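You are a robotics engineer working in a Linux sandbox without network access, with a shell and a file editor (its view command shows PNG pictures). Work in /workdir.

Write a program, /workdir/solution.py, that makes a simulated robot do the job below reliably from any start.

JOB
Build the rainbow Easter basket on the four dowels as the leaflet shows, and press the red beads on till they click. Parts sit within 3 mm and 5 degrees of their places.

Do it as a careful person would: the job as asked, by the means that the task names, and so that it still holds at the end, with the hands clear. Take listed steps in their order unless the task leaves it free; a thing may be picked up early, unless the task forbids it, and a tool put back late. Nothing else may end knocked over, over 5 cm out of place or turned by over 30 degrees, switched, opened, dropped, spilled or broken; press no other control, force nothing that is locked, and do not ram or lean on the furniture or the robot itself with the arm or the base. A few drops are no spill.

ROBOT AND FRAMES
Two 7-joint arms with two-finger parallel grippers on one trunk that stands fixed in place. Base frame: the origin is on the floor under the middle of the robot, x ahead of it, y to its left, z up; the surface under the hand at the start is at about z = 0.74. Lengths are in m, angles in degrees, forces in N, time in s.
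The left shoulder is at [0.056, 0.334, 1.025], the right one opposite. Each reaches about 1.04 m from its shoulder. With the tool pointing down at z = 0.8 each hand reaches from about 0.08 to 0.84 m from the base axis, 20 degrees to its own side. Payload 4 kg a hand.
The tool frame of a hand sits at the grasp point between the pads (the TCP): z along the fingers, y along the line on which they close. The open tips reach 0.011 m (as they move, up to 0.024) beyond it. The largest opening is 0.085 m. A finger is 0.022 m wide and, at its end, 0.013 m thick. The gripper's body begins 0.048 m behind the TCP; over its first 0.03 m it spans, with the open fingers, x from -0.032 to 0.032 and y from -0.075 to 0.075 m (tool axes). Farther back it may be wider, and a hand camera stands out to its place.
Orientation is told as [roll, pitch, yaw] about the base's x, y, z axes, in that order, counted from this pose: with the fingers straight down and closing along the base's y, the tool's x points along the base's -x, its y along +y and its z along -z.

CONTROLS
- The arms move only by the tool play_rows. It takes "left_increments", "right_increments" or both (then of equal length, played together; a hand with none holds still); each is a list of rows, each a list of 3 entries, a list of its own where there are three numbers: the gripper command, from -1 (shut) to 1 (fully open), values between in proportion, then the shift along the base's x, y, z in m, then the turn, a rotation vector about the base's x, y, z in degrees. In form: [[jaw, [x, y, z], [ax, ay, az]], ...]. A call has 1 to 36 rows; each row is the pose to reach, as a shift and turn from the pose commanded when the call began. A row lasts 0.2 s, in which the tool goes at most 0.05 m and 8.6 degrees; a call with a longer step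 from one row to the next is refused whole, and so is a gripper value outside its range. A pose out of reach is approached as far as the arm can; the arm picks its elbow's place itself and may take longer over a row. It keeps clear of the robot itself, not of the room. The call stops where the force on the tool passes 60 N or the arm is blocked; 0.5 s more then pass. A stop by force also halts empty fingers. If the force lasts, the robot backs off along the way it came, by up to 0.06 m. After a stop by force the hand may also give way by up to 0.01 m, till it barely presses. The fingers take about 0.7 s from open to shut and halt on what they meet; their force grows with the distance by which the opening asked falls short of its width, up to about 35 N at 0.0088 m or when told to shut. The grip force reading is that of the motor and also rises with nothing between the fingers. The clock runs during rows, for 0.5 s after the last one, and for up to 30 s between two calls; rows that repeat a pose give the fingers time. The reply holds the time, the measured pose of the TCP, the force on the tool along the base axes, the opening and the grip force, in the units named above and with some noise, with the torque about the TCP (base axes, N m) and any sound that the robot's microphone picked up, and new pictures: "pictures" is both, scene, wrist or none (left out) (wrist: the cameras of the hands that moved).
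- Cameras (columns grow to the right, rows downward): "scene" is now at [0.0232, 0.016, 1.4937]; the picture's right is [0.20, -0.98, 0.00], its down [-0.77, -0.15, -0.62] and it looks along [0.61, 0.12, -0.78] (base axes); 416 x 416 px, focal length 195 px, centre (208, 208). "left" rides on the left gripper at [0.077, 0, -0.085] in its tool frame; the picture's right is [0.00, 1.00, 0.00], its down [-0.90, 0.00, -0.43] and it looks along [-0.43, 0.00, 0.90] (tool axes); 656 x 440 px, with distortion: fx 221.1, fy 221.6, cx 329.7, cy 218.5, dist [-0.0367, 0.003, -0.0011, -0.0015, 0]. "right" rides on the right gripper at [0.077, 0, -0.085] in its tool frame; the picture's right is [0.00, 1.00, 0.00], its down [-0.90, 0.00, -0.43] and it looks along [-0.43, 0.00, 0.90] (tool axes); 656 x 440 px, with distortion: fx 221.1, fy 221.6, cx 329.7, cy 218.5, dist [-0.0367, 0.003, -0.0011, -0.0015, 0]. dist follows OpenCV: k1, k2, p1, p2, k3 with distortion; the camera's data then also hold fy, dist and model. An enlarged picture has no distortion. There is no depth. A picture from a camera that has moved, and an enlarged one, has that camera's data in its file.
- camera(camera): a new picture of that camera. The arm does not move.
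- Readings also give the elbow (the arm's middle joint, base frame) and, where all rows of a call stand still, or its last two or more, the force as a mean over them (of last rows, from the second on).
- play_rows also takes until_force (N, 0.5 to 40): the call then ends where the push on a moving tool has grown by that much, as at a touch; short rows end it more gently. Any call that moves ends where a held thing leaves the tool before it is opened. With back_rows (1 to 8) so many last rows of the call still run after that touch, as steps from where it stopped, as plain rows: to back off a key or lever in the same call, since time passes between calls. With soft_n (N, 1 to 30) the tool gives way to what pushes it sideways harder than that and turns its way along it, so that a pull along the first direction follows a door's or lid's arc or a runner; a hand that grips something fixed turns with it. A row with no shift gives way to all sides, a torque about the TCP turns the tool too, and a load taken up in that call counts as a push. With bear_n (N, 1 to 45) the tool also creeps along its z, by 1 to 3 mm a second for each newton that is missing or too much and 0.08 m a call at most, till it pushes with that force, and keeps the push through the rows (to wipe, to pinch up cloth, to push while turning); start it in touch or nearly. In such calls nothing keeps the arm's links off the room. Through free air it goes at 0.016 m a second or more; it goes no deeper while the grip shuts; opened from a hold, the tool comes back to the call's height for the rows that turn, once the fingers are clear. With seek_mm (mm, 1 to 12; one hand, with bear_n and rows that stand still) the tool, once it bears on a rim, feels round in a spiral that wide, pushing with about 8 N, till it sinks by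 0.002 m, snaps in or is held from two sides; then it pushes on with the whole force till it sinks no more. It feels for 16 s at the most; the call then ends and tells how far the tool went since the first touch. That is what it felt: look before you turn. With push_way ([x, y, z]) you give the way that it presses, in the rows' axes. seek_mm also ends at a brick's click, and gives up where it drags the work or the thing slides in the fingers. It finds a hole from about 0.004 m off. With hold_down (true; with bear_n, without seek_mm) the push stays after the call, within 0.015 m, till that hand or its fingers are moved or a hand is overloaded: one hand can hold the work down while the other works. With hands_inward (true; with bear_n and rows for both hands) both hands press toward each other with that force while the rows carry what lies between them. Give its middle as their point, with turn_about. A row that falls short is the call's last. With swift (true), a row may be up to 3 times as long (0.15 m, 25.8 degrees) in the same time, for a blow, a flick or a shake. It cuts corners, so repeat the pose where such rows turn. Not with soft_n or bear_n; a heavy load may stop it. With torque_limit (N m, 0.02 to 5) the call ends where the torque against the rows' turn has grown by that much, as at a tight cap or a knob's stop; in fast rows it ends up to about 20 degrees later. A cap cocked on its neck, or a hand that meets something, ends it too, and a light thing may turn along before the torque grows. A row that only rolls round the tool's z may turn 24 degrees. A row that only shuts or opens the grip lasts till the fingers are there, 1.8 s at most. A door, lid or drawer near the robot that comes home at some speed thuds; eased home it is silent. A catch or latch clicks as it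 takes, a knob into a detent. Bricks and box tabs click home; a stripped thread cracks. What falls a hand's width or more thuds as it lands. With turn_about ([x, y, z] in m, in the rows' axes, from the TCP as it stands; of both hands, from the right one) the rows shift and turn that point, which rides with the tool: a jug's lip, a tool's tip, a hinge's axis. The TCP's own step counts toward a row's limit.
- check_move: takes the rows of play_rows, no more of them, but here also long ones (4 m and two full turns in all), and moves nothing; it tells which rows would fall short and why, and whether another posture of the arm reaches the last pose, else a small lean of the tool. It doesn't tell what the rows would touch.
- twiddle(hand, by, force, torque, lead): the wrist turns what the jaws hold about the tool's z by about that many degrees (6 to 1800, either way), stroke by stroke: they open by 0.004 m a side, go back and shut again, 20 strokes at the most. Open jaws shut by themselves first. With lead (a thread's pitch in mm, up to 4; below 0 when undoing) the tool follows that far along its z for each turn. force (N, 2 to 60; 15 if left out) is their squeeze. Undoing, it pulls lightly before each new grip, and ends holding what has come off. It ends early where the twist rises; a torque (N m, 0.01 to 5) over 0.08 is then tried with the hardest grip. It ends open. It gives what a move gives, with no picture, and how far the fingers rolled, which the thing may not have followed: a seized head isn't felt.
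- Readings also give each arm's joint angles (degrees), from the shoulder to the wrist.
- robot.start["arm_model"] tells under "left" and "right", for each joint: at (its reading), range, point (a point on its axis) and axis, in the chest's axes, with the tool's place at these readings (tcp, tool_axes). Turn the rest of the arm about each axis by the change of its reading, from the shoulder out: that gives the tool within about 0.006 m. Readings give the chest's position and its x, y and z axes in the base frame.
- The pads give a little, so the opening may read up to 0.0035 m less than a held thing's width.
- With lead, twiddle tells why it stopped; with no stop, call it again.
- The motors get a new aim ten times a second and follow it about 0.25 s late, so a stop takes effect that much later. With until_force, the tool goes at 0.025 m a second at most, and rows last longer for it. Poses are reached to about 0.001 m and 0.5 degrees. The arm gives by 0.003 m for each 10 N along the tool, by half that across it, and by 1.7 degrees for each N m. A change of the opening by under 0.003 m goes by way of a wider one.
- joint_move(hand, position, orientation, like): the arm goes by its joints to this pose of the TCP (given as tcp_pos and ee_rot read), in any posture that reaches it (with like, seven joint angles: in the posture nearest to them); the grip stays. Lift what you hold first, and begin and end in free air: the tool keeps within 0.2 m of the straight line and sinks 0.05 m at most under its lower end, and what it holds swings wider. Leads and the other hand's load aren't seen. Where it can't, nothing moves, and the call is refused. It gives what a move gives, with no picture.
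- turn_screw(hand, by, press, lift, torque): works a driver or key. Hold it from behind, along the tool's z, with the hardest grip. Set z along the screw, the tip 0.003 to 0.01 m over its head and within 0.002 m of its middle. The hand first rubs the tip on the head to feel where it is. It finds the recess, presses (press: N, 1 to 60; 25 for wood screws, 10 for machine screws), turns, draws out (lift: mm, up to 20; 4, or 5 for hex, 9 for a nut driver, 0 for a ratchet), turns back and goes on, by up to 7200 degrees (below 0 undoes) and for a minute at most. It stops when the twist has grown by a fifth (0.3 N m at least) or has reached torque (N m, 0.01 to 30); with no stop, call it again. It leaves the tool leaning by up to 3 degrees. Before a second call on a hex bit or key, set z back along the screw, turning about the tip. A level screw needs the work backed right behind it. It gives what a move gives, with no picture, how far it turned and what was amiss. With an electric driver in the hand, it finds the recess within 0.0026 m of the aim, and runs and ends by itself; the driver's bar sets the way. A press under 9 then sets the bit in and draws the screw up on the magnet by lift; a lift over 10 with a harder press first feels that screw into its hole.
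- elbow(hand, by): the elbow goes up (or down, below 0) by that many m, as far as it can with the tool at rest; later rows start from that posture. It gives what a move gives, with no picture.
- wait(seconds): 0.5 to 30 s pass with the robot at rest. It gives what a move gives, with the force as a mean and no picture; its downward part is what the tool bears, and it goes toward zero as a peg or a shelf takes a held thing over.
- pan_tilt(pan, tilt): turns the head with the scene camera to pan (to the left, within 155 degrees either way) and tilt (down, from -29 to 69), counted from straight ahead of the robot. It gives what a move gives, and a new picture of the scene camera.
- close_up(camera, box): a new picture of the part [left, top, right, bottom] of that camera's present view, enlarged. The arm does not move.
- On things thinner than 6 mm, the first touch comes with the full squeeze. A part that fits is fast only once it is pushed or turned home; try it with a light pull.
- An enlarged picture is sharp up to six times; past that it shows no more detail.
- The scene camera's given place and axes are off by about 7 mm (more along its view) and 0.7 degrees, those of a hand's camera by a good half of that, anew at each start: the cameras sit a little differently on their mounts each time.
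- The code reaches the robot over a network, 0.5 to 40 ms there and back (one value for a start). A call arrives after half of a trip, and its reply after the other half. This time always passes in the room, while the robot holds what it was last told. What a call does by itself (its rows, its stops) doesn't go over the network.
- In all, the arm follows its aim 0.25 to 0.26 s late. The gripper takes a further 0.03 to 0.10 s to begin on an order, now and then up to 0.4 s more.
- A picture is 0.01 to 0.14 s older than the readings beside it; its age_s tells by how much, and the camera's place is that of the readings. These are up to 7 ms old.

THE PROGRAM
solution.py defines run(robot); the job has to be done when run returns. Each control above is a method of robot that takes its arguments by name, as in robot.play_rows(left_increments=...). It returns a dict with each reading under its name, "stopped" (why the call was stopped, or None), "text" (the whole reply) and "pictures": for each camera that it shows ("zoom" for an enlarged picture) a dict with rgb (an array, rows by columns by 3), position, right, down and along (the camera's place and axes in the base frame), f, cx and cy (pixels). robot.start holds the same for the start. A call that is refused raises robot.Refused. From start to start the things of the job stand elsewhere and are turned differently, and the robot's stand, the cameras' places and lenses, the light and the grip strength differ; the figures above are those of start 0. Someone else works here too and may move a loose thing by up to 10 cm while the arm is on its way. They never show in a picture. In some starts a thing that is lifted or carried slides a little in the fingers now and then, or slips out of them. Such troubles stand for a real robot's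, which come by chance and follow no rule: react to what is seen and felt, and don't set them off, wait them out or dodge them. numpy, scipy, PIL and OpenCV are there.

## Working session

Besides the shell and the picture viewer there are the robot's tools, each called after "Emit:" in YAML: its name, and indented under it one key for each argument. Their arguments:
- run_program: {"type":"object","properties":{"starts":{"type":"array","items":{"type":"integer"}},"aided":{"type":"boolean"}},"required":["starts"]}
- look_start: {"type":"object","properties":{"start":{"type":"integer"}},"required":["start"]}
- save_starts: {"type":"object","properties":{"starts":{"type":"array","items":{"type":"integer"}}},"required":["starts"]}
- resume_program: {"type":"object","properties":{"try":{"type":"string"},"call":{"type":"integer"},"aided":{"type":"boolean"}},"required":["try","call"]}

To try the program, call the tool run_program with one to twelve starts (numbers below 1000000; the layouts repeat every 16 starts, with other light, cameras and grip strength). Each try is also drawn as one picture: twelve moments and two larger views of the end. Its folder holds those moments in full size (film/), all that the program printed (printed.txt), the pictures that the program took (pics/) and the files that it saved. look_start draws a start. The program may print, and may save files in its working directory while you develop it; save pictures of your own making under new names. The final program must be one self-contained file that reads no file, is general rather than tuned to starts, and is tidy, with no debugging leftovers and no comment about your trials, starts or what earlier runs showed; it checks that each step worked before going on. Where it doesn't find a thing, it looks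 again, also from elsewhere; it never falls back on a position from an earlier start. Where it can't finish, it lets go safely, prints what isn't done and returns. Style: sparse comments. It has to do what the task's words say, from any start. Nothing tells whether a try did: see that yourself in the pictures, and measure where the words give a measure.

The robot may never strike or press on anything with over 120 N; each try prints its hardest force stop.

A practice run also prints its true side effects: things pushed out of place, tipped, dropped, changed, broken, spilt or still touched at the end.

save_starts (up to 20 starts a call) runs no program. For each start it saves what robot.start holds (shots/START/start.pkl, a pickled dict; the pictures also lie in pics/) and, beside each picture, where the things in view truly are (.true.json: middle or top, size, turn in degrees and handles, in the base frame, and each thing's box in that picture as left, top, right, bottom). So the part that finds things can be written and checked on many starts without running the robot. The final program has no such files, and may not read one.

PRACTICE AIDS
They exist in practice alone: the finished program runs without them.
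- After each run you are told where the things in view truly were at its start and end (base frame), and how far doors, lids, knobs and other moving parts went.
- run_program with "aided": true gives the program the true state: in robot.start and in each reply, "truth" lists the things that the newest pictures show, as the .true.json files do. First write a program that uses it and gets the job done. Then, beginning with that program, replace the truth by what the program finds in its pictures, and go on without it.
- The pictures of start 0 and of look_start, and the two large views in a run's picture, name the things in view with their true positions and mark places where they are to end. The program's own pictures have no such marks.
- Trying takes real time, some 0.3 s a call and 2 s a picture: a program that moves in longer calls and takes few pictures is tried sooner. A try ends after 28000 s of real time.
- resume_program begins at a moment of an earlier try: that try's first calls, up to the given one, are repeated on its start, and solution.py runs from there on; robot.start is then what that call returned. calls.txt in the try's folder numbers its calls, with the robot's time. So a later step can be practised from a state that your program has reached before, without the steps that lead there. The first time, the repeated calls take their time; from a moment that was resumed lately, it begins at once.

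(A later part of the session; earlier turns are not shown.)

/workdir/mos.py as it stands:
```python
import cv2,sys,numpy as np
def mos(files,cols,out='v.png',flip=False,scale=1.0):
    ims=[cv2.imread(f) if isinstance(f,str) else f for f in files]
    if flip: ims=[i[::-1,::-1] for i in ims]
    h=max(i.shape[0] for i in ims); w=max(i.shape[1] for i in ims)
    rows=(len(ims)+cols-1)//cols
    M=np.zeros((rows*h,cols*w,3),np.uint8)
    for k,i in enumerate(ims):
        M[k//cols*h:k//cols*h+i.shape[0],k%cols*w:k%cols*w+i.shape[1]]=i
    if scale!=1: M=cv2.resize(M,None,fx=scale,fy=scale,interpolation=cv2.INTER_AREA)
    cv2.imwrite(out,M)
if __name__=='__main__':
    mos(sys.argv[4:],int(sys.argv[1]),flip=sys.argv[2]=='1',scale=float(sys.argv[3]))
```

```bash
cd /workdir; cat src/d_arm.py src/e_plan.py
```

```text
# ---------------------------------------------------------------- arms

class Arm:
    WRIST = 0.31
    NEAREST, FARTHEST, ACROSS, BERTH = 0.262, 0.722, 80, 0.19

    def __init__(self, robot, side):
        self.robot, self.side = robot, side
        self.sign = 1 if side == "left" else -1
        self.shoulder = np.array([0.056, 0.334 * self.sign, 1.025])
        self.mount = np.eye(4)
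        self.held = self.hold = self.source = None
        self.parked = False
        self.read(robot.start)
        self.aim, self.opening = self.T.copy(), OPEN
        self.first = View(robot.start["pictures"][side], self)

    def read(self, reply):
        def value(name):
            return np.array(reply[f"{self.side}_{name}"], float)
        axes = Rotation.from_euler("xyz", value("ee_rot"), degrees=True).as_matrix() @ DOWNWARD
        self.T = pose(value("tcp_pos"), axes)
        self.force, self.width = value("wrist_force"), float(value("gripper_width"))
        self.joints, self.text = value("joint angles"), reply["text"]
        if self.held:
            self.held.T = self.T @ self.hold

    @property
    def position(self):
        return self.T[:3, 3]

    def points(self, T):
        """The corners of the hand and of what it holds, with the tool at T."""
        points = [corners(b) for b in hand_boxes(self.opening)]
        if self.held:
            points += [place(self.hold, corners(b)) for b in self.held.boxes]
        return place(T, np.vstack(points))

    def room(self, T, cloud):
        """How far the hand and what it holds are from these points, with the tool at T."""
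        held = distance(T @ self.hold, self.held.boxes, cloud).min(initial=1.0) if self.held else 1.0
        return min(clearance(T, max(self.opening, self.width), cloud), held)

    def holds_on_edge(self):
        return isinstance(self.held, Slat) and self.held.laid(self.hold)[2, 2] < 0.57

    def polar(self, position):
        d = position[:2] - self.shoulder[:2]
        return np.hypot(*d), np.degrees(np.arctan2(d[1], d[0]))

    def easy_yaw(self, position):
        """The tool yaw that leaves the last joint in the middle of its range."""
        return self.polar(position)[1] + 180 * self.sign

    def twist(self, T):
        return wrap(tool_yaw(T) - self.easy_yaw(self.wrist(T)))

    def wrist(self, T):
        return T[:3, 3] - self.WRIST * T[:3, 2]

    def stretch(self, T):
        return np.linalg.norm(self.wrist(T) - self.shoulder)

    def berth(self, T):
        """The level way from the other shoulder to the wrist."""
        return (self.wrist(T) - self.shoulder * [1, -1, 1]) * [1, 1, 0]

    def strain(self, T):
        """0 for an easy pose, rising toward the arm's limits, and infinite beyond them."""
        stretch, across, twist = self.stretch(T), -self.sign * self.polar(self.wrist(T))[1], abs(self.twist(T))
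        if not self.NEAREST <= stretch <= self.FARTHEST or across > self.ACROSS or twist > 130:
            return np.inf
        if np.linalg.norm(self.berth(T)) < self.BERTH:
            return np.inf
        return (twist / 130) ** 2 + max(stretch - 0.66, 0.3 - stretch, 0) * 15 + max(across - 50, 0) / 8

    def effort(self, position):
        """The strain of working at a position with the tool upright."""
        return self.strain(pose(position + 0.02 * UP, tool_axes(self.easy_yaw(position))))

    def leaned(self, T, about=None):
        """T, leaned about a point by as little as brings the wrist within reach."""
        about = T[:3, 3] if about is None else about
        for _ in range(40):
            if self.stretch(T) < self.NEAREST + 0.01:
                way = self.wrist(T) - self.shoulder
            elif self.stretch(T) > self.FARTHEST - 0.005:
                way = self.shoulder - self.wrist(T)
            elif np.linalg.norm(self.berth(T)) < self.BERTH:
                way = self.berth(T)
            else:
                break
            T = turned_about(T, about, unit(np.cross(UP, way)))
        return T

    def rows(self, poses):
        jaw = float(np.clip(2 * self.opening / OPEN - 1, -1, 1))
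        return [[jaw, (T[:3, 3] - self.aim[:3, 3]).tolist(), turn_of(T[:3, :3] @ self.aim[:3, :3].T).tolist()]
                for T in poses]

    def play(self, poses, **options):
        """Moves through the poses; False if the arm was stopped on the way."""
        while poses:
            count = 1
            while count < min(len(poses), 36):
                if np.linalg.norm(turn_of(poses[count][:3, :3] @ self.aim[:3, :3].T)) > 165:
                    break
                count += 1
            batch, poses = poses[:count], poses[count:]
            reply = self.robot.play_rows(**{f"{self.side}_increments": self.rows(batch)}, **options)
            self.read(reply)
            strayed = np.linalg.norm(self.position - batch[-1][:3, 3]) > 0.006
            self.aim = self.T.copy() if reply["stopped"] or strayed or "bear_n" in options else batch[-1].copy()
            if self.held and self.width < 0.005:
                lost, self.held = self.held, None
                raise Trouble(f"the {lost} slipped out of the fingers")
            if reply["stopped"]:
                return False
        return True

    def line(self, goal, step=0.04, start=None):
        start = self.aim if start is None else start
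        shift = goal[:3, 3] - start[:3, 3]
        swing = turn_of(goal[:3, :3] @ start[:3, :3].T)
        count = int(np.ceil(max(np.linalg.norm(shift) / step, np.linalg.norm(swing) / 8, 1)))
        return [pose(start[:3, 3] + u * shift, turn(u * swing) @ start[:3, :3])
                for u in np.arange(1, count + 1) / count]

    def arc(self, start, goal, dodge, step):
        """A way round the shoulder that turns the wrist through the middle of its range."""
        now = -self.sign * self.joints[6]
        ends = []
        for T, twist in ((start, now + wrap(self.twist(start) - now)), (goal, self.twist(goal))):
            radius, bearing = self.polar(self.wrist(T))
            ends.append(np.r_[radius, bearing, T[2, 3], bearing + 180 * self.sign + twist, tool_lean(T)])
        count = int(max(abs(ends[1][3] - ends[0][3]) / 8, np.linalg.norm(goal[:3, 3] - start[:3, 3]) / step)) + 1
        way = [start]
        for radius, bearing, z, yaw, *lean in np.linspace(ends[0], ends[1], count + 1)[1:-1]:
            axes = tool_axes(yaw, lean)
            x, y, _ = self.shoulder + turn(bearing * UP) @ [radius, 0, 0] + self.WRIST * axes[:, 2]
            way += self.line(dodge(pose((x, y, z), axes)), 0.048, way[-1])
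        return way[1:] + self.line(goal, 0.048, way[-1])

    def way_to(self, goal, height, dodge, step):
        """Up to the height, across, and down to the goal."""
        def raised(T):
            return self.leaned(shifted(T, (height - T[2, 3]) * UP)) if T[2, 3] < height - 0.003 else T
        start, over = raised(self.aim), raised(goal)
        return ([] if start is self.aim else self.line(start, step), self.arc(start, over, dodge, step),
                [] if over is goal else self.line(goal, step, over))

    def untangle(self):
        """Brings the elbow back over the line from the shoulder to the wrist if it has strayed far."""
        easy = [-self.sign * self.polar(self.wrist(self.T))[1], 25, 0, 85, 0, 75, -self.sign * self.twist(self.T)]
        if np.abs(self.joints - easy)[[0, 2, 4, 6]].max() > 75:
            angles = Rotation.from_matrix(self.T[:3, :3] @ DOWNWARD).as_euler("xyz", degrees=True)
            with suppress(self.robot.Refused):
                self.read(self.robot.joint_move(hand=self.side, position=self.position.tolist(),
                                                orientation=angles.tolist(), like=[float(a) for a in easy]))
                self.aim = self.T.copy()

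    def nudge(self, goal, gain=1.0):
        """A short straight move that corrects what the readings show to be off."""
        error = goal[:3, 3] - self.position
        swing = turn_of(goal[:3, :3] @ self.T[:3, :3].T)
        target = pose(self.aim[:3, 3] + error * [gain, gain, 1], turn(gain * swing) @ self.aim[:3, :3])
        self.play(self.line(target))

    def settle(self, goal, points, within):
        """Corrects the pose till these points of the tool frame stand over their places."""
        for gain in (1, 0.8, 0.8, 0.6, 0.6, 0.6):
            error = place(self.T, points) - place(goal, points)
            if np.linalg.norm(error[:, :2], axis=1).max() < within and np.abs(error[:, 2]).max() < 0.002:
                return
            self.nudge(goal, gain)

    def gap_to(self, goal):
        return (goal[:3, 3] - self.position) @ goal[:3, 2]

    def shift(self, by, step=0.04, **options):
        return self.play(self.line(shifted(self.aim, by), step), **options)

    def grip(self, opening):
        self.opening = opening
        self.play([self.aim])

    def rest(self):
        self.read(self.robot.wait(seconds=0.5))

    def look(self, points=None, margin=14):
        """A picture, enlarged round the points if any are given."""
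        if points is None:
            return View(self.robot.camera(camera=self.side)["pictures"][self.side], self)
        uv = self.first.project(place(self.first.tool @ inverse(self.T), points))
        low = np.clip(uv.min(0) - margin, 0, self.first.size - 60)
        high = np.clip(uv.max(0) + margin, low + 60, self.first.size)
        reply = self.robot.close_up(camera=self.side, box=[*map(int, low), *map(int, high)])
        return View(reply["pictures"]["zoom"], self)


# ---------------------------------------------------------------- planning

def clearance(T, opening, cloud):
    """How far a hand at T is from these points, and all of it but the fingertips from the board."""
    boxes = np.array(hand_boxes(opening))
    lowest = T[2, 3] + (boxes[2:, 0] @ T[2, :3] - boxes[2:, 1] @ np.abs(T[2, :3])).min()
    return min(lowest - BOARD, distance(T, boxes, cloud).min(initial=1.0))


def tightness(gap):
    return np.inf if gap < 0.002 else 250 * max(0.01 - gap, 0)


def both_ways(values):
    return sorted({*values, *(-value for value in values)})


class Grasp:
    """A way to hold a part. Its bite is how far the fingertips reach past the points of touch."""

    def __init__(self, part, yaw, roll, pitch, offset, room):
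        axes = part.handle @ turn(yaw * UP) @ tilted(roll, pitch)[:3, :3] @ DOWNWARD
        section = part.section(axes, offset)
        _, across, deep = ((section - section.mean(0)) @ axes).T
        self.span = np.ptp(across)
        self.opening = self.span + room
        outermost = np.array([across > across.max() - 0.003, across < across.min() + 0.003])
        touch = (outermost @ deep / outermost.sum(1)).max()
        T = pose(section.mean(0) - tip_depth(self.span) * axes[:, 2], axes)
        fingers = [place(backed(T, tip_depth(self.opening) - tip_depth(self.span)), corners(b))
                   for b in finger_boxes(self.opening)[:2]]
        floors = [BOARD if section[side * across > 0, 2].max() > BOARD + 0.004 else TABLE for side in (1, -1)]
        sink = min((finger[:, 2].min() - floor - 0.001) / -axes[2, 2] for finger, floor in zip(fingers, floors))
        sink = min(sink, touch + part.bites[2])
        self.T, self.bite = backed(T, -sink), sink - touch
        self.hold = inverse(self.T) @ part.T
        self.sunk_fingers = np.vstack(fingers) if max(floors) == TABLE and isinstance(part, Slat) else None
        askew, tilt = np.degrees([np.arcsin(min(abs(self.hold[1, 2]), 1)), np.arccos(np.clip(-self.hold[2, 2], -1, 1))])
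        self.square = askew < 7 and abs(offset) < 0.015 and part.T[2, 2] > 0.9
        self.cost = 300 * (part.bites[2] - self.bite) + 800 * max(part.bites[1] - self.bite, 0)
        self.cost += 0.03 * min(askew, 90 - askew)
        if isinstance(part, Bead):
            self.cost += 0.12 * tilt * (part.T[2, 2] < 0.9)
        if self.sunk_fingers is not None:
            # It may have to be raked off the board's edge, which takes a finger's corner at the slat's end.
            self.cost += 200 * (max(part.grip_offsets) - abs(offset)) + 0.15 * abs(abs(pitch) - 12)


class Scene:
    """Where everything is, and how a hand can get at it."""

    def __init__(self, arms):
        self.arms = arms
        self.base = self.leaflet = self.area = None
        self.loose, self.built = [], []

    def things(self, but=None):
        return [thing for thing in (self.base, self.leaflet, *self.loose, *self.built) if thing not in (None, but)]

    def cloud(self, near, but=None, above=0.0, within=0.14):
        points = np.vstack([place(thing.T, thing.skin()) for thing in self.things(but)])
        reach = within + 2 * np.maximum(points[:, 2] - BOARD - 0.01, 0)
        return points[(np.linalg.norm(points[:, :2] - near[:2], axis=1) < reach) & (points[:, 2] > above)]

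    def tall_hulls(self):
        return [hull for thing in self.things() if thing.points()[:, 2].max() > BOARD + 0.02 for hull in thing.hulls()]

    def move_base(self, T):
        for part in self.built:
            part.T = T @ inverse(self.base.T) @ part.T
        self.base.T = T

    def inside(self, points):
        """How far the points lie within the area over which the parts were spread, which is about the board."""
        return (self.area[1] - np.abs(points[..., :2] - self.area[0])).min(-1)

    def rise(self, part, seat):
        """How far above its seat a part just meets the tips of the dowels."""
        return DOWEL - seat[2, 3] + part.rest

    def sits_on(self, part, T, seat):
        """Whether a part at T is on this seat, whichever way round."""
        places = place(self.base.T @ seat, part.holes if len(part.holes) else [[0, 0, 0]])
        return cKDTree(places).query(place(T, part.holes if len(part.holes) else [[0, 0, 0]]))[0].max() < 0.004

    def seating(self, arm, part, hold, seat):
        """The cost of the best way for this arm to seat a part so held, and the part's pose there on the base."""
        there = self.base.T @ seat
        cloud = self.cloud(there[:3, 3], part, there[2, 3] - part.rest + 0.003, 0.08)
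        options = []
        for spin in part.spins:
            T = there @ level((0, 0, 0), spin) @ inverse(hold)
            strain = max(arm.strain(T), arm.strain(shifted(T, (self.rise(part, seat) + 0.01) * UP)))
            options.append((strain, spin, T))
        best = np.inf, None
        for cost, spin, T in sorted(options, key=lambda option: option[0]):
            if cost < best[0]:
                cost += tightness(clearance(T, WIDE + 0.012, cloud))
            if cost < best[0]:
                best = cost, seat @ level((0, 0, 0), spin)
        return best

    def grasp(self, part, seat):
        """The best way to take a part: straight to its seat if that can be done, or else to a better place."""
        cloud = self.cloud(part.position, part, part.points()[:, 2].min() + 0.001)
        styles = itertools.product(part.grip_yaws, *map(both_ways, (part.grip_rolls, part.grip_pitches, part.grip_offsets)),
                                   (0.014, 0.009, 0.005))
        styles = [(0.02 * abs(roll) + 0.04 * abs(pitch) + 25 * abs(offset) + 12000 * (0.014 - room) ** 2,
                   yaw, roll, pitch, offset, room) for yaw, roll, pitch, offset, room in styles]
        least, best, seatings = np.inf, None, {}
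        for prior, *style in sorted(styles):
            if prior >= least:
                break
            grasp = Grasp(part, *style)
            if grasp.bite < part.bites[0]:
                continue
            prior += grasp.cost
            if grasp.sunk_fingers is not None:
                prior += 150 * max(self.inside(grasp.sunk_fingers).max() - self.inside(part.position) + 0.005, 0)
            for arm in self.arms:
                cost = prior + arm.strain(grasp.T) + self.misgiving(arm, part, grasp.T)
                if cost < least:
                    cost += tightness(min(clearance(backed(grasp.T, by), grasp.opening, cloud) for by in (0, 0.03)))
                if cost >= least:
                    continue
                key = arm, *np.round(grasp.hold[:3, 2:], 3).flat
                if key not in seatings:
                    fit_to_seat = grasp.square and grasp.bite >= part.bites[1]
                    seatings[key] = self.seating(arm, part, grasp.hold, seat)[0] if fit_to_seat else np.inf
                cost += min(seatings[key], 5)
                if cost < least:
                    least, best = cost, (arm, grasp, seatings[key] < 5)
        if best is None:
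            raise Trouble(f"no hand can get at the {part}")
        return best

    def misgiving(self, arm, part, T):
        """A cost for being like a grasp that has failed."""
        return sum(3 * np.exp(-(np.linalg.norm(turn_of(T[:3, :3] @ failed[:3, :3].T)) / 25) ** 2
                              - (np.linalg.norm(T[:3, 3] - failed[:3, 3]) / 0.03) ** 2)
                   for by, failed in part.failed if by is arm)

    def free_spot(self, arm, seat):
        """A tool pose that lays the held part on a free piece of the board, from where it can be seated."""
        part = arm.held
        grip = part.laid(arm.hold) @ inverse(arm.hold)
        grip = shifted(grip, -arm.points(grip)[:, 2].min() * UP)
        openings = [WIDE + 0.012] + ([OPEN] if arm.holds_on_edge() else [])
        flat = type(part)(part.colour, pose((BOARD + part.rest) * UP))
        regrasps = [Grasp(flat, yaw, 0, 0, 0, 0.014) for yaw in (0, 180)]
        onward = {other: min(self.seating(other, part, regrasps[0].hold, seat)[0], 5) for other in self.arms}
        cloud = self.cloud(self.base.position, part, within=1.0)
        taken = cKDTree(cloud[:, :2])
        spots = Plan.cells(*self.area, BOARD)[::8, ::8].reshape(-1, 3)
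        ease = np.min([[other.effort(spot) + onward[other] for spot in spots] for other in self.arms], axis=0)
        way = np.linalg.norm(spots - (self.base.T @ seat)[:3, 3], axis=1)
        way += 4 * np.linalg.norm(spots - part.position, axis=1)
        options = []
        for yaw in range(0, 360, 15):
            outline = spots[:, None] + place(level((0, 0, 0), yaw), part.skin()[::max(len(part.skin()) // 25, 1)])
            gap = taken.query(outline[..., :2], distance_upper_bound=0.04)[0].min(1)
            costs = way + 150 * np.maximum(0.035 - gap, 0) + 80 * np.maximum(0.07 - self.inside(outline).min(1), 0)
            options += [(cost + least, cost, yaw, *spot) for least, cost, spot, g in zip(ease, costs, spots, gap)
                        if g > 0.008]
        least, best = np.inf, None
        for bound, cost, yaw, *spot in sorted(options):
            if bound >= least:
                break
            T = level(spot, yaw) @ grip
            cost += arm.strain(T)
            if cost < least:
                cost += tightness(min(clearance(T, opening, cloud) for opening in openings) - 0.004)
            if cost < least:
                tools = [level((*spot[:2], 0), yaw) @ grasp.T for grasp in regrasps]
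                cost += min(tightness(clearance(tool, regrasps[0].opening, cloud) - 0.006)
                            + min(other.strain(tool) + onward[other] for other in self.arms) for tool in tools)
            if cost < least:
                least, best = cost, T
        return best
```

```bash
cd /workdir; cat src/f_job.py
```

```text
# ---------------------------------------------------------------- the job

def leaflet_steps():
    """Kind, colour and seats on the base, step by step."""
    for layer, colour in enumerate(RAINBOW):
        middle = level((0, 0, (layer + 0.5) * THICK), 0 if layer % 2 else 90)
        yield Slat, colour, [middle @ pose((0, side * PITCH, 0)) for side in (1, -1)]
    yield Hoop, "white", [level((0, 0, len(RAINBOW) * THICK + Hoop.rest), 90)]
    yield Bead, "red", [pose(dowel + (DOWEL - 0.0015) * UP) for dowel in Base.dowels]


class Builder:
    # Wrist twist, the spot's place in the tool frame, and lean.
    ROUND_VIEWS = ((-100, (0.03, 0.06, 0.15), (0, 0)), (-50, (0.04, -0.07, 0.17), (22, 0)), (0, (0.03, 0, 0.15), (0, -22)),
                  (50, (0.04, 0.07, 0.17), (-22, 0)), (100, (0.03, -0.06, 0.15), (0, 0)))
    # How far ahead of the base, how far to the arm's side of it, and the forward lean.
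    SURVEY_SPOTS = (((0.3, 0.22, 25), (0, 0.25, 0)), ((0.25, 0.04, 15), (0.15, 0.4, 10), (-0.04, 0.12, 0)))
    FLAT, ROUGH = np.array([8, 8, 0.01, 0.01, 0.01, 5]), np.array([10, 10, 8, 1, 1, 5])

    def __init__(self, robot):
        self.arms = [Arm(robot, side) for side in ("left", "right")]
        self.scene = Scene(self.arms)
        self.to_do = list(leaflet_steps())
        self.mishaps = Trouble, robot.Refused

    # ---- moving

    def go(self, arm, goal):
        """Brings a hand to a pose in free air, with the other out of its way; False if it fell short."""
        for other in self.arms:
            if other is not arm:
                self.park(other)
        arm.parked = False
        return self.travel(arm, goal)

    def park(self, arm):
        if not arm.parked:
            spot = arm.shoulder + turn(45 * arm.sign * UP) @ [0.42, 0, 0]
            self.travel(arm, pose(spot, tool_axes(arm.easy_yaw(spot) - 90 * arm.sign)))
            arm.untangle()
            arm.parked = True

    def travel(self, arm, goal):
        scene = self.scene
        cloud = scene.cloud(goal[:3, 3], arm.held, BOARD + 0.03, 2.0) if scene.base else np.zeros((0, 3))
        sheet = place(scene.leaflet.T, Leaflet.skin()) if scene.leaflet else np.zeros((0, 3))

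        def dodge(T):
            for _ in range(15):
                if arm.room(T, sheet) > 0.015:
                    break
                T = shifted(T, -0.008 * scene.leaflet.T[:3, 0])
            return T

        hang = max(T[2, 3] - arm.points(T)[:, 2].min() for T in (arm.aim, goal))
        for height in hang + np.array([0.785, 0.86, 0.895, 0.935])[0 if arm.held and goal[2, 3] < 0.84 else 1:]:
            up, across, down = arm.way_to(goal, height, dodge, 0.03 if arm.held else 0.04)
            if min(arm.room(T, cloud) for T in across) > 0.012:
                break
        arrived = arm.play(up + up[-1:] + across + (across[-1:] + down if down else []))
        if arrived and 0.003 < np.linalg.norm(arm.position - goal[:3, 3]) < 0.03:
            arm.nudge(goal)
        return np.linalg.norm(arm.position - goal[:3, 3]) < 0.005

    def reach(self, arm, goal):
        if not self.go(arm, goal):
            raise Trouble(f"the {arm.side} hand could not get to {np.round(goal[:3, 3], 2)}")

    def view(self, arm, point, offset, yaw, lean=(0, 0, 0), zoom=None):
        """A picture with the point at this offset in the tool frame, or from farther off if need be."""
        axes = tool_axes(yaw, lean)
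        cloud = self.scene.cloud(point, arm.held, within=0.5) if self.scene.base else np.zeros((0, 3))
        for extra in np.arange(0, 0.15, 0.02):
            T = arm.leaned(backed(pose(point - axes @ offset, axes), extra), point)
            if arm.room(T, cloud) > 0.015:
                break
        self.go(arm, T)
        arm.rest()
        return arm.look(zoom)

    # ---- looking

    def find_base(self, arm, views):
        """Finds the base in the views, or else in new ones, and measures it from above."""
        scene = self.scene
        before = scene.base.T if scene.base else level((0.45, 0, BOARD + Base.rest), 0)
        for side in (0, 0.2, -0.2, 0, 0.3, -0.3):
            plan = Plan(views, (0.55, 0), (0.5, 0.7), before[2, 3], arm.held.hulls() if arm.held else ())
            found = plan.find(Base, "green", 0.35)
            spot = found[0].position if found else before[:3, 3] + [0, side, 0]
            if found:
                scene.base = scene.base or found[0]
                scene.move_base(level(spot, yaw_of(before) + wrap(yaw_of(found[0].T) - yaw_of(before), 90)))
            views = [self.view(arm, spot, np.array([0.07, 0, 0.19 if found else 0.27]), arm.easy_yaw(spot))]
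            if found and all(self.track_base(views[0], self.ROUGH, reach) for reach in (0.015, 0.005)):
                return
        if scene.base:
            scene.move_base(before)
        raise Trouble("the base is not to be seen")

    def track_base(self, view, spread=FLAT, reach=0.004):
        scene = self.scene
        T, quality = fit(scene.base, scene.base.T, [view], spread, reach, scene.things(), scene.built[-6:])
        if quality > 0.5:
            scene.move_base(level((*T[:2, 3], scene.base.position[2]), yaw_of(T)))
        return quality > 0.5

    def views_round(self, arm, spot, zoom=None):
        easy = arm.easy_yaw(spot)
        return [self.view(arm, spot, offset, easy + arm.sign * twist, turn((easy - 180) * UP) @ [*lean, 0], zoom)
                for twist, offset, lean in self.ROUND_VIEWS]

    def calibrate(self, arm):
        """Finds how the hand's camera sits on its mount, by looking at the base from all sides."""
        base = self.scene.base
        for _ in range(3):
            views = self.views_round(arm, base.position)
            T, quality = fit(base, base.T, views, np.array([10, 10, 0.5, 0.3, 0.3, 5]), 0.012, [base], arm=arm)
            if quality > 0.84:
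                base.T = level(T[:3, 3], yaw_of(T))
                return
            arm.mount = np.eye(4)
            self.find_base(arm, views[-1:])
        raise Trouble(f"the pictures of the {arm.side} hand do not agree")

    def survey(self, thorough=False):
        """Finds the leaflet and the parts that are still loose."""
        scene, views = self.scene, []
        for spots in self.SURVEY_SPOTS:
            for arm in sorted(self.arms, key=lambda arm: arm.parked):
                arm.opening = OPEN
                for ahead, side, lean in spots:
                    spot = scene.base.position + [ahead, arm.sign * side, 0]
                    views.append(self.view(arm, spot, np.array([0.04, 0, 0.22]), 180, (0, -lean, 0)))
            middle = scene.base.position[:2]
            for leaflet in Plan(views, middle + [0.4, 0], (0.2, 0.5), TABLE).find(Leaflet, "white", 0.3)[:1]:
                if leaflet.setting < 0.7:
                    scene.leaflet = Leaflet("white", leaflet.T @ tilted(0, Leaflet.lean))
            known, scene.loose = scene.loose, []
            plan = Plan(views, middle + [0.13, 0], (0.36, 0.62), hidden=scene.tall_hulls())
            for kind, colour, seats in self.to_do:
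                scene.loose += [part for part in plan.find(kind, colour) if part.setting > 0.3][:len(seats)]
            for part, old in itertools.product(scene.loose, known):
                if part.colour == old.colour and np.linalg.norm(part.position - old.position) < 0.02:
                    part.failed = old.failed
            if len(scene.loose) == sum(len(seats) for *_, seats in self.to_do) and not thorough:
                break
        if scene.area is None and scene.loose:
            spread = np.array([part.position for part in scene.loose])
            scene.area = box(*zip(spread.min(0), spread.max(0)))[:, :2]

    def hunt(self, part, spot, guesses=()):
        """Finds a part near a spot, however it has fallen."""
        arm = min(self.arms, key=lambda arm: arm.effort(spot))
        arm.opening = OPEN
        views = self.views_round(arm, spot)
        points = carve(views, part.colour, spot[:2], self.scene.things(part))
        guesses = [*guesses, *(part.guesses(points) if len(points) > 10 else ())]
        T, quality = best_fit(part, guesses, views, self.scene.things())
        if quality > 0.55:
            part.T = part.resting(T)
        return quality > 0.55

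    def inspect(self, arm, part, yaw):
        """Measures a loose part from two sides."""
        arm.opening = OPEN
        height = 0.17 if isinstance(part, Hoop) else 0.125
        zoom = (part.points()[:, None] + 0.012 * CORNERS).reshape(-1, 3)
        views = [self.view(arm, part.position, np.array([0.05, side, height]), yaw, zoom=zoom) for side in (0.07, -0.02)]
        guesses = [part.T]
        if isinstance(part, Slat):
            flat = level((*part.position[:2], BOARD + 0.002), yaw_of(part.T))
            guesses += [flat @ tilted(roll, 0) for roll in (35, -35, 80, -80)]
        T, quality = best_fit(part, guesses, views, self.scene.things())
        if quality > 0.6 and isinstance(part, Bead):
            stands = min(abs(T[2, 3] - part.rest - floor) for floor in (BOARD, TABLE)) < 0.0013
            if not stands or bead_axes(views, T[:3, 3])[2, 2] < 1:
                views += self.views_round(arm, T[:3, 3], zoom)
                T = best_fit(part, [T], views, self.scene.things())[0]
            T = pose(T[:3, 3], bead_axes(views, T[:3, 3]))
        if quality > 0.6:
            part.T = part.resting(T)
        elif not self.hunt(part, part.position):
            raise Trouble(f"the {part} is not where it was seen")

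    def check_hold(self, arm, view):
        """Measures how the part lies in the fingers."""
        part = arm.held
        T, quality = fit(part, part.T, [view], part.play, 0.006, [part])
        if quality < 0.5:
            raise Trouble(f"the {part} does not lie in the fingers as it should")
        part.T, arm.hold = T, inverse(arm.T) @ T

    # ---- handling

    def pick(self, arm, part, grasp):
        """Takes the part; True if the fingers have a good bite on it."""
        part.failed.append((arm, grasp.T))
        arm.opening = grasp.opening
        self.reach(arm, backed(grasp.T, 0.045))
        arm.rest()
        T, quality = fit(part, part.T, [arm.look(part.points())], self.FLAT, 0.005, self.scene.things())
        if quality < 0.45:
            raise Trouble(f"the {part} has moved")
        part.T, goal = T, T @ inverse(grasp.hold)
        above = max(grasp.bite, 0) + (0.014 if isinstance(part, Bead) else 0.01)
        arm.settle(backed(goal, above), [[0, 0, 0.024]], 0.0008)
        arm.shift(arm.gap_to(goal) * goal[:3, 2], 0.0015, until_force=3)
        if arm.gap_to(goal) > 0.003 and grasp.sunk_fingers is not None:
            goal = self.rake(arm, part, goal)
        short = arm.gap_to(goal)
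        if grasp.bite - short < part.bites[0] - 0.001:
            raise Trouble(f"the fingers met something beside the {part}")
        arm.grip(0)
        if not isinstance(part, Slat) and abs(arm.width - grasp.span) > 0.004 or not 0.007 < arm.width < 0.024:
            raise Trouble(f"the fingers missed the {part}")
        arm.held, arm.hold, arm.source = part, shifted(grasp.hold, short * UP), arm.T
        arm.shift(0.012 * UP, 0.004)
        self.draw_in(arm)
        part.failed = []
        return grasp.bite - short >= part.bites[1] - 0.001

    def rake(self, arm, part, goal):
        """Swings a slat's end off the board's edge till the finger that bears on the board sinks in between them."""
        pivot = max(place(part.T, part.holes), key=lambda hole: np.linalg.norm(hole - goal[:3, 3]))
        swing = min((1.9 * UP, -1.9 * UP), key=lambda by: self.scene.inside(turned_about(goal, pivot, by)[:3, 3]))
        for _ in range(6):
            arm.play(arm.line(turned_about(arm.aim, pivot, swing), 0.001), bear_n=2, push_way=[0, 0, -1])
            goal = turned_about(goal, pivot, swing)
            if arm.position[2] - goal[2, 3] < 0.004:
                arm.shift((goal[2, 3] - arm.position[2]) * UP, 0.001, until_force=2)
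                break
        return shifted(arm.T, (goal[2, 3] - arm.position[2]) * UP)

    def draw_in(self, arm):
        """Lifts a part clear of its neighbours, bringing it in over the board if it lay near the table's edge."""
        (middle, half), spot = self.scene.area, arm.held.position
        inward = np.r_[np.clip(spot[:2], middle - half + 0.08, middle + half - 0.08) - spot[:2], 0]
        cloud = self.scene.cloud(spot, arm.held, within=0.5)
        for aside in sorted(np.linspace(-0.24, 0.24, 13), key=abs) if np.linalg.norm(inward) > 0.02 else ():
            corner = shifted(arm.aim, [0, aside, 0])
            over = shifted(corner, 0.03 * UP + 0.3 * inward)
            way = arm.line(corner, 0.02) + arm.line(over, 0.02, corner)
            way += arm.line(shifted(over, 0.7 * inward), 0.02, over)
            if all(arm.room(T, cloud) > 0.003 and arm.strain(T) < np.inf for T in way):
                return arm.play(way)
        arm.shift(0.03 * UP)

    def let_go(self, arm, way):
        arm.held = None
        arm.grip(arm.width + 0.011)
        arm.shift(way, 0.015)

    def lay_down(self, arm, seat):
        part, goal = arm.held, self.scene.free_spot(arm, seat)
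        if goal is None or not self.go(arm, shifted(goal, 0.015 * UP)):
            goal = arm.source
            self.go(arm, shifted(goal, 0.015 * UP))
        arm.shift((goal[2, 3] - 0.012 - arm.position[2]) * UP, 0.0015, until_force=2.5)
        arm.shift(0.0005 * UP)
        part.T = level((*part.position[:2], BOARD + part.rest), yaw_of(part.T))
        if arm.holds_on_edge():
            self.topple(arm, part)
        self.let_go(arm, -0.04 * goal[:3, 2])

    def topple(self, arm, part):
        """Tips over a slat that stands on its edge between the fingers."""
        arm.held = None
        arm.grip(0.04)
        lowest = place(arm.T, corners(finger_boxes(arm.opening)[0]))[:, 2].min()
        arm.shift((BOARD + 0.013 - lowest) * UP)
        arm.shift(0.033 * unit(arm.T[:3, 1] * [1, 1, 0]), 0.003)
        part.T = shifted(part.T, 0.018 * arm.T[:3, 1])

    def line_up(self, arm, seat):
        """Holds the part just over its dowels. Returns its seat, spun as suits the arm, or None if it can't."""
        scene, part = self.scene, arm.held
        rise = scene.rise(part, seat)
        for _ in range(4):
            spun = scene.seating(arm, part, arm.hold, seat)[1]
            if spun is None:
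                return None
            over = shifted(scene.base.T @ spun, (rise + 0.01) * UP)
            if np.linalg.norm(part.position - over[:3, 3]) < 0.015:
                arm.nudge(over @ inverse(arm.hold))
            else:
                self.reach(arm, over @ inverse(arm.hold))
            arm.rest()
            view = arm.look(np.vstack([part.points(), scene.base.hulls()[1]]))
            self.check_hold(arm, view if len(part.holes) else arm.look(part.points()))
            if not self.track_base(view):
                self.find_base(arm, [arm.look()])
                continue
            over = shifted(scene.base.T @ spun, (rise + 0.01) * UP)
            if np.abs(place(over, part.skin()) - place(part.T, part.skin())).max() < 0.007:
                holes = place(arm.hold, part.holes if len(part.holes) else [[0, 0, -part.rest]])
                arm.settle(shifted(over, -0.007 * UP) @ inverse(arm.hold), holes, 0.0005)
                return spun
        return None

    def sink(self, arm, z, step, force):
        """Lowers the held part to a height or till it meets something, and tells how far above that it ended."""
        arm.shift((z - arm.held.position[2]) * UP, step, until_force=force)
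        return arm.held.position[2] - z

    def thread(self, arm, spun):
        """Slides a slat or the hoop down its dowels."""
        part, z = arm.held, (self.scene.base.T @ spun)[2, 3]
        if self.sink(arm, z + self.scene.rise(part, spun) - 0.009, 0.001, 5) > 0.002:
            return False
        before = part.T
        self.check_hold(arm, arm.look(part.points()))
        if np.abs(place(part.T, part.holes) - place(before, part.holes)).max() > 0.004:
            return False
        for force in (4, 6):
            if part.position[2] - z > 0.006:
                self.sink(arm, z + 0.004, 0.005, force)
        return self.sink(arm, z - 0.001, 0.001, 3) < 0.004

    def press(self, arm, spun):
        """Presses a bead on till it clicks."""
        z = (self.scene.base.T @ spun)[2, 3]
        self.sink(arm, z - 0.004, 0.0008, 10)
        return "snap" in arm.text

    def seat(self, arm, seat):
        """Puts the held part on its seat and lets go; False if it is still in the hand."""
        part = arm.held
        for _ in range(3):
            spun = self.line_up(arm, seat)
            if spun is None:
                return False
            rise = self.scene.rise(part, seat)
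            if self.press(arm, spun) if isinstance(part, Bead) else self.thread(arm, spun):
                self.let_go(arm, (rise + 0.02) * UP)
                part.T = self.scene.base.T @ spun
                return True
            clear = (self.scene.base.T @ spun)[2, 3] + rise + 0.01
            arm.shift((clear - part.position[2]) * UP, 0.008)
        return False

    def check_seated(self, arm, part, seat):
        arm.rest()
        view = arm.look(part.points())
        T, quality = fit(part, part.T, [view], np.array([2, 2, 3, 1, 2, 1]), 0.004, self.scene.things())
        if quality < 0.4 or not self.scene.sits_on(part, T, seat):
            raise Trouble(f"the {part} is not on its seat")

    # ---- the order of work

    def next_part(self, kind, colour, seats):
        """The part to go on with: one that has fallen on the basket, or else the one nearest the busy hand."""
        scene = self.scene
        parts = [part for part in scene.loose if part.colour == colour]
        if len(parts) < len(seats):
            fallen = kind(colour, scene.base.T)
            if self.hunt(fallen, scene.base.position, [scene.base.T @ seat for seat in seats]):
                scene.loose.append(fallen)
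                return fallen
        if not parts:
            raise Trouble(f"no {colour} {kind.__name__.lower()} is to be seen")
        side = min(self.arms, key=lambda arm: arm.parked).sign
        return max(parts, key=lambda part: side * part.position[1] + 100 * max(part.position[2] - BOARD - 0.012, 0))

    def fetch(self, kind, colour, seats):
        """One go at the next part of a step."""
        scene = self.scene
        part = self.next_part(kind, colour, seats)
        taken = [i for i, seat in enumerate(seats) if kind is not Bead and scene.sits_on(part, part.T, seat)]
        if not taken:
            arm, grasp, _ = scene.grasp(part, seats[0])
            self.inspect(arm, part, tool_yaw(grasp.T))
            arm, grasp, direct = scene.grasp(part, seats[0])
            if not (self.pick(arm, part, grasp) and direct and self.seat(arm, seats[0])):
                return self.lay_down(arm, seats[0])
            self.check_seated(arm, part, seats[0])
        scene.loose.remove(part)
        scene.built.append(part)
        del seats[taken[0] if taken else 0]

    def empty_hands(self):
        for arm in self.arms:
            if arm.held:
                self.lay_down(arm, self.to_do[0][2][0])
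            elif not arm.parked and arm.opening < OPEN:
                self.let_go(arm, -0.04 * arm.T[:3, 2])

    def fill_seat(self, kind, colour, seats):
        side = min(self.arms, key=lambda arm: arm.parked).sign
        seats.sort(key=lambda seat: -side * (self.scene.base.T @ seat)[1, 3])
        count, troubles, in_doubt = len(seats), 0, False
        for _ in range(10):
            try:
                if in_doubt:
                    self.empty_hands()
                    self.survey(thorough=troubles > 1)
                    in_doubt = False
                self.fetch(kind, colour, seats)
            except self.mishaps as trouble:
                print(f"Trying again: {trouble}.")
                troubles, in_doubt = troubles + 1, True
            if len(seats) < count:
                return
        raise Trouble(f"a {colour} {kind.__name__.lower()} could not be fitted")

    def build(self):
        for arm in self.arms:
            self.park(arm)
        self.find_base(self.arms[0], [arm.first for arm in self.arms])
        for arm in self.arms:
            self.calibrate(arm)
        self.survey()
        while self.to_do:
            self.fill_seat(*self.to_do[0])
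            self.to_do = [step for step in self.to_do if step[2]]


def run(robot):
    builder = Builder(robot)
    try:
        builder.build()
    except builder.mishaps as trouble:
        left = ", ".join(f"{len(seats)} {colour} {kind.__name__.lower()}" for kind, colour, seats in builder.to_do)
        print(f"Stopped: {trouble}. Not fitted: {left}.")
        with suppress(*builder.mishaps):
            builder.empty_hands()
    for arm in builder.arms:
        builder.park(arm)
```

```bash
cd /workdir; cat dev/n.sh dev/df.py dev/after.py dev/t10.py dev/lib.py; ls dev; ls runs/016_start98; cat lay.txt | cut -c1-200 | head -40
```

```text
#!/bin/bash
# n.sh run-prefix : condensed notes
for d in /workdir/runs/$1*; do echo "#### $d"; grep -E "${2:-TROUBLE|reply|SHORT|joint_move|Error|line [0-9]+}" $d/notes.txt | cut -c1-${3:-220}; done
# df.py cols run:nums... : draw logged fits by picture number
from lib import *
import functools,os
def load(run):
    return pickle.load(open(f'/workdir/runs/{run}/fits.pkl','rb'))
@functools.cache
def files(run):
    ns=[int(l.split()[0])+1 for l in open(f'/workdir/runs/{run}/calls.txt') if l.split()[-1] in('camera','close_up')]
    fs=sorted((f for f in glob.glob(f'/workdir/runs/{run}/pics/*.png') if not os.path.basename(f).startswith('000')),key=lambda f:int(os.path.basename(f).split('_')[0]))
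    return dict(zip(ns[::-1],fs[::-1]))
def views(run,F):
    V=[]
    for v in F['views']:
        a=Fake(v['side']); a.T=v['tool']; a.width=v['width']; a.mount=v['mount']; p=dict(v['pic'])
        f=files(run)[p['n']]; p['rgb']=cv2.imread(f)[...,::-1].copy(); V.append(View(p,a))
    return V
def rebuild(F):
    part=globals()[F['kind']](F['colour'],F['T']); things=[]; riders=[]
    for k,c,T,me,rider in F['things']:
        t=part if me else globals()[k](c,T); things.append(t)
        if rider: riders.append(t)
    return part,things,riders
def picture(v,part,things,riders,R):
    im=np.clip(v.picture['rgb'],0,255).astype(np.uint8)[...,::-1].copy()
    for m in (part,*riders):
        T=R@inverse(part.T)@m.T; fr=v.free(screens(m,T,v,things))
        if m is part: cv2.drawContours(im,cv2.findContours(fr,cv2.RETR_LIST,cv2.CHAIN_APPROX_NONE)[0],-1,(255,255,0),1)
        for k in marks_of(m,T,v,fr,.0012):
            for u,d in zip(k['uv'],misses(k,T)): cv2.circle(im,tuple(np.round(u).astype(int)),1,(0,255,0) if abs(d)<.0005 else (0,0,255),-1)
    return im
if __name__=='__main__':
    ims=[]
    for arg in sys.argv[2:]:
        run,ns=arg.split(':'); L=load(run)
        for n in ns.split(','):
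            if n.endswith('p'):
                ims.append(cv2.imread(files(run)[int(n[:-1])])); continue
            F=max([F for F in L if any(v['pic'].get('n')==int(n.rstrip('b')) for v in F['views']) and (F['kind']=='Base')==n.endswith('b')],key=lambda F:F['q'])
            for v in views(run,F):
                im=picture(v,*rebuild(F),F['R']); cv2.putText(im,f"{run[4:]} {v.picture['n']} q{F['q']:.2f}",(3,18),0,.6,(0,255,255),2); ims.append(im)
    mos(ims,int(sys.argv[1]),'/workdir/v.png',scale=min(1,2.4/int(sys.argv[1])))
# after.py run-prefix regex k : k-th picture after each matching note
from df import *
import re
ims=[]
for d in sorted(glob.glob(f'/workdir/runs/{sys.argv[1]}*')):
    run=os.path.basename(d); F=files(run); ks=sorted(F)
    for l in open(d+'/notes.txt'):
        if re.search(sys.argv[2],l):
            n=int(l[1:].split()[0]); later=[k for k in ks if k>n]
            for k in map(int,sys.argv[3].split(',')):
                k=later[k] if k>=0 else [q for q in ks if q<=n+1][k]
                im=cv2.resize(cv2.imread(F[k]),(656,440)); cv2.putText(im,f'{run[9:]} {k}',(5,35),0,1.2,(0,255,255),3); ims.append(im)
c=int(sys.argv[4]) if len(sys.argv)>4 else 4
mos(ims,c,'/workdir/v.png',scale=min(1,2.6/c))
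from lib import *
import json
def world(s):
    d=pickle.load(open(f'/workdir/shots/{s}/start.pkl','rb')); r=types.SimpleNamespace(start=d)
    arms=[Arm(r,x) for x in('left','right')]; sc=Scene(arms)
    th={}
    for c in('scene','left','right'):
        for t in json.load(open(f'/workdir/shots/{s}/pics/000_{c}.true.json'))['things']: th[tuple(t['centre'])]=t
    for t in th.values():
        c=np.array(t['centre']); n=t['name']
        if 'base' in n: sc.base=Base('green',level((*c[:2],.767),wrap(t['yaw'],90)))
        elif 'hoop' in n: sc.loose.append(Hoop('white',level((*c[:2],c[2]-.0415),t['yaw'])))
        elif 'bead' in n: sc.loose.append(Bead('red',level((*c[:2],c[2]-.0015),0)))
        elif 'slat' in n:
            T=level((*c[:2],c[2]+.0005),t['yaw']); p=Slat('purple',T); p.tilt=t['tilt']; sc.loose.append(p)
    sp=np.array([p.position for p in sc.loose]); sc.area=box(*zip(sp.min(0),sp.max(0)))[:,:2]
    for p in sc.loose:
        if getattr(p,'tilt',0)>8:
            o=[p.T@tilted(k*p.tilt,0) for k in(1,-1)]; p.T=min(o,key=lambda T:sc.inside(T[:3,3]+.01*T[:3,2]))
        else: p.T=p.resting(p.T)
    V=[a.first for a in arms]
    l=Plan(V,sc.base.position[:2]+[.4,0],(.2,.5),TABLE).find(Leaflet,'white',.3)
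    if l: sc.leaflet=Leaflet('white',l[0].T@tilted(0,23))
    return sc
if __name__=='__main__':
  for s in map(int,sys.argv[1:]):
    sc=world(s); steps=list(leaflet_steps()); print('start',s,sc.base.position,sc.leaflet and sc.leaflet.position,len(sc.loose))
    for p in sc.loose:
        seats=steps[6][2] if isinstance(p,Hoop) else steps[7][2] if isinstance(p,Bead) else steps[0][2]
        seat=min(seats,key=lambda T:abs((sc.base.T@T)[1,3]-p.position[1])); t0=time.time()
        try: a,g,d=sc.grasp(p,seat)
        except Trouble as e: print('   !!',e,p.position); continue
        ln=tool_lean(g.T); dt=time.time()-t0
        if not d or np.linalg.norm(ln)>1 or dt>2 or p.position[2]<.75:
            print('  ',type(p).__name__,p.position,getattr(p,'tilt',''),a.side,'direct' if d else 'RELAY','lean',ln[:2].round(),'off',round(g.hold[0,3],3),'bite',round(g.bite*1e3,1),'room',round((g.opening-g.span)*1e3),'tw',round(a.twist(g.T)),'clr',round(1e3*clearance(g.T,g.opening,sc.cloud(p.position,p))),'t',round(dt,1))
import sys,glob,pickle,time,types; sys.path.insert(0,'/workdir')
from mos import mos
exec(''.join(open(f).read() for f in sorted(glob.glob('/workdir/src/*.py'))))
np.set_printoptions(suppress=True,linewidth=200,precision=3)
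class Fake:
    def __init__(s,side): s.side=side; s.mount=np.eye(4)
def views_of(L,arms=None):
    arms=arms or {s:Fake(s) for s in('left','right')}
    V=[]
    for e in L:
        a=arms[e['side']]; a.T=e['T']; a.width=e['width']; v=View(e['pic'],a); v.e=e; V.append(v)
    return V,arms
def draw(v,parts,hidden=(),k=1,reach=.0012):
    im=cv2.resize(np.clip(v.picture['rgb'],0,255).astype(np.uint8)[...,::-1],None,fx=k,fy=k,interpolation=cv2.INTER_CUBIC)
    fr=v.free(hidden)
    cs,_=cv2.findContours(cv2.resize(fr,None,fx=k,fy=k,interpolation=0),cv2.RETR_LIST,cv2.CHAIN_APPROX_NONE); cv2.drawContours(im,cs,-1,(255,255,0),1)
    for p in parts:
        for m in marks_of(p,p.T,v,fr,reach):
            for u,d in zip(m['uv'],misses(m,p.T)): cv2.circle(im,tuple(np.round((u+.5)*k-.5).astype(int)),1,(0,255,0) if abs(d)<.0005 else (0,0,255),-1)
        for c,piece in p.outlines:
            h=cv2.convexHull(np.round(((v.project(place(p.T,piece))+.5)*k-.5)*16).clip(-1e6,1e6).astype(np.int32)); cv2.polylines(im,[h],True,(255,0,0),1,cv2.LINE_AA,4) if k>1 else None
    return im
a.txt
after.py
b.txt
build.sh
cal0.py
col.py
collect.py
cols.pkl
df.py
drop.py
lib.py
lib0.py
log.py
mounts.pkl
n.sh
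odd.py
prof
show.py
src_013
src_015
t1.py
t10.py
t11.py
t12.py
t13.py
t2.py
t20.py
t21.py
t3.py
t4.py
t5.py
t5.txt
t6.py
t7.py
t8.py
t9.py
x.pkl
calls.txt
film
film.png
fits.pkl
notes.txt
pics
printed.txt
solution.py
start 0 [0.4739, 0.3349, 1.0969] [0.4522, -0.0832, 1.0735] [0.0, -0.1, 0.0] [0.0, 0.0, 0.0] [11.4, 51.3] [0.0, -0.0, 1.0247]
    basket hoop [0.712, 0.114, 0.792] [0.14, 0.128, 0.089] -69.0 0 [0.748, 0.837] {}
    basket slat [0.466, 0.321, 0.752] [0.14, 0.018, 0.009] 58.0 0 [0.748, 0.757] {}
    basket slat [0.467, 0.527, 0.752] [0.14, 0.018, 0.009] -147.0 0 [0.748, 0.757] {}
    basket slat [0.509, -0.284, 0.752] [0.14, 0.018, 0.009] -3.0 0 [0.748, 0.757] {}
    basket slat [0.542, -0.034, 0.752] [0.14, 0.018, 0.009] -59.0 0 [0.748, 0.757] {}
    basket slat [0.555, 0.326, 0.752] [0.14, 0.018, 0.009] -88.0 0 [0.748, 0.757] {}
    basket slat [0.611, -0.074, 0.752] [0.14, 0.018, 0.009] -92.0 0 [0.748, 0.757] {}
    basket slat [0.638, 0.519, 0.752] [0.14, 0.018, 0.009] 19.0 0 [0.748, 0.757] {}
    basket slat [0.65, 0.401, 0.752] [0.14, 0.018, 0.009] -97.0 0 [0.748, 0.757] {}
    basket slat [0.657, 0.242, 0.752] [0.14, 0.018, 0.009] -171.0 0 [0.748, 0.757] {}
    basket slat [0.664, -0.252, 0.752] [0.14, 0.018, 0.009] 53.0 0 [0.748, 0.757] {}
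    basket slat [0.665, -0.073, 0.752] [0.14, 0.018, 0.009] -90.0 0 [0.748, 0.757] {}
    basket slat [0.719, -0.073, 0.752] [0.14, 0.018, 0.009] -88.0 0 [0.748, 0.757] {}
    dowel base [0.505, 0.126, 0.794] [0.15, 0.15, 0.091] -90.0 0 [0.748, 0.839] {}
    wooden bead [0.605, 0.335, 0.757] [0.021, 0.021, 0.018] -150.0 0 [0.748, 0.766] {}
    wooden bead [0.692, 0.433, 0.757] [0.021, 0.021, 0.018] 69.0 0 [0.748, 0.766] {}
start 1 [0.4807, 0.2533, 1.0427] [0.4446, -0.1175, 1.0503] [0.0, 0.0, 0.1] [0.0, 0.0, 0.0] [10.5, 56.6] [0.0, 0.0002, 1.0247]
    basket hoop [0.625, 0.075, 0.792] [0.14, 0.128, 0.089] -90.0 0 [0.748, 0.837] {}
    basket slat [0.348, -0.085, 0.749] [0.14, 0.018, 0.009] 88.0 90 [0.74, 0.758] {}
    basket slat [0.404, 0.251, 0.752] [0.14, 0.018, 0.009] -81.0 0 [0.748, 0.757] {}
    basket slat [0.407, 0.465, 0.752] [0.14, 0.018, 0.009] -125.0 0 [0.748, 0.757] {}
    basket slat [0.433, -0.195, 0.752] [0.14, 0.018, 0.009] 10.0 0 [0.748, 0.757] {}
    basket slat [0.449, 0.275, 0.752] [0.14, 0.018, 0.009] -90.0 0 [0.748, 0.757] {}
    basket slat [0.488, 0.254, 0.752] [0.14, 0.018, 0.009] 89.0 0 [0.748, 0.757] {}
    basket slat [0.542, -0.325, 0.752] [0.14, 0.018, 0.009] -6.0 0 [0.748, 0.757] {}
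    basket slat [0.557, -0.125, 0.752] [0.14, 0.018, 0.009] -92.0 0 [0.748, 0.757] {}
    basket slat [0.557, 0.275, 0.752] [0.14, 0.018, 0.009] -92.0 0 [0.748, 0.757] {}
    basket slat [0.666, 0.299, 0.752] [0.14, 0.018, 0.009] -84.0 0 [0.748, 0.757] {}
    basket slat [0.692, -0.097, 0.752] [0.14, 0.018, 0.009] 77.0 0 [0.748, 0.757] {}
    basket slat [0.735, 0.069, 0.744] [0.14, 0.018, 0.009] 94.0 0 [0.74, 0.749] {}
    dowel base [0.452, 0.075, 0.794] [0.15, 0.15, 0.091] -90.0 0 [0.748, 0.839] {}
    wooden bead [0.546, 0.476, 0.757] [0.021, 0.021, 0.018] 89.0 0 [0.748, 0.766] {}
    wooden bead [0.716, 0.207, 0.749] [0.021, 0.021, 0.018] -16.0 0 [0.74, 0.758] {}
start 2 [0.4531, 0.3005, 1.0279] [0.4284, -0.1673, 1.0697] [0.0, -0.1, 0.1] [0.0, 0.0, 0.0] [6.0, 60.7] [0.0001, -0.0001, 1.0247]
    basket hoop [0.483, 0.038, 0.792] [0.14, 0.128, 0.089] -4.0 0 [0.748, 0.837] {}
    basket slat [0.195, 0.306, 0.744] [0.14, 0.018, 0.009] 92.0 0 [0.74, 0.749] {}
    basket slat [0.245, -0.125, 0.752] [0.14, 0.018, 0.009] -92.0 0 [0.748, 0.757] {}
    basket slat [0.286, 0.395, 0.752] [0.14, 0.018, 0.009] -128.0 0 [0.748, 0.757] {}
    basket slat [0.299, -0.125, 0.752] [0.14, 0.018, 0.009] -90.0 0 [0.748, 0.757] {}
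```

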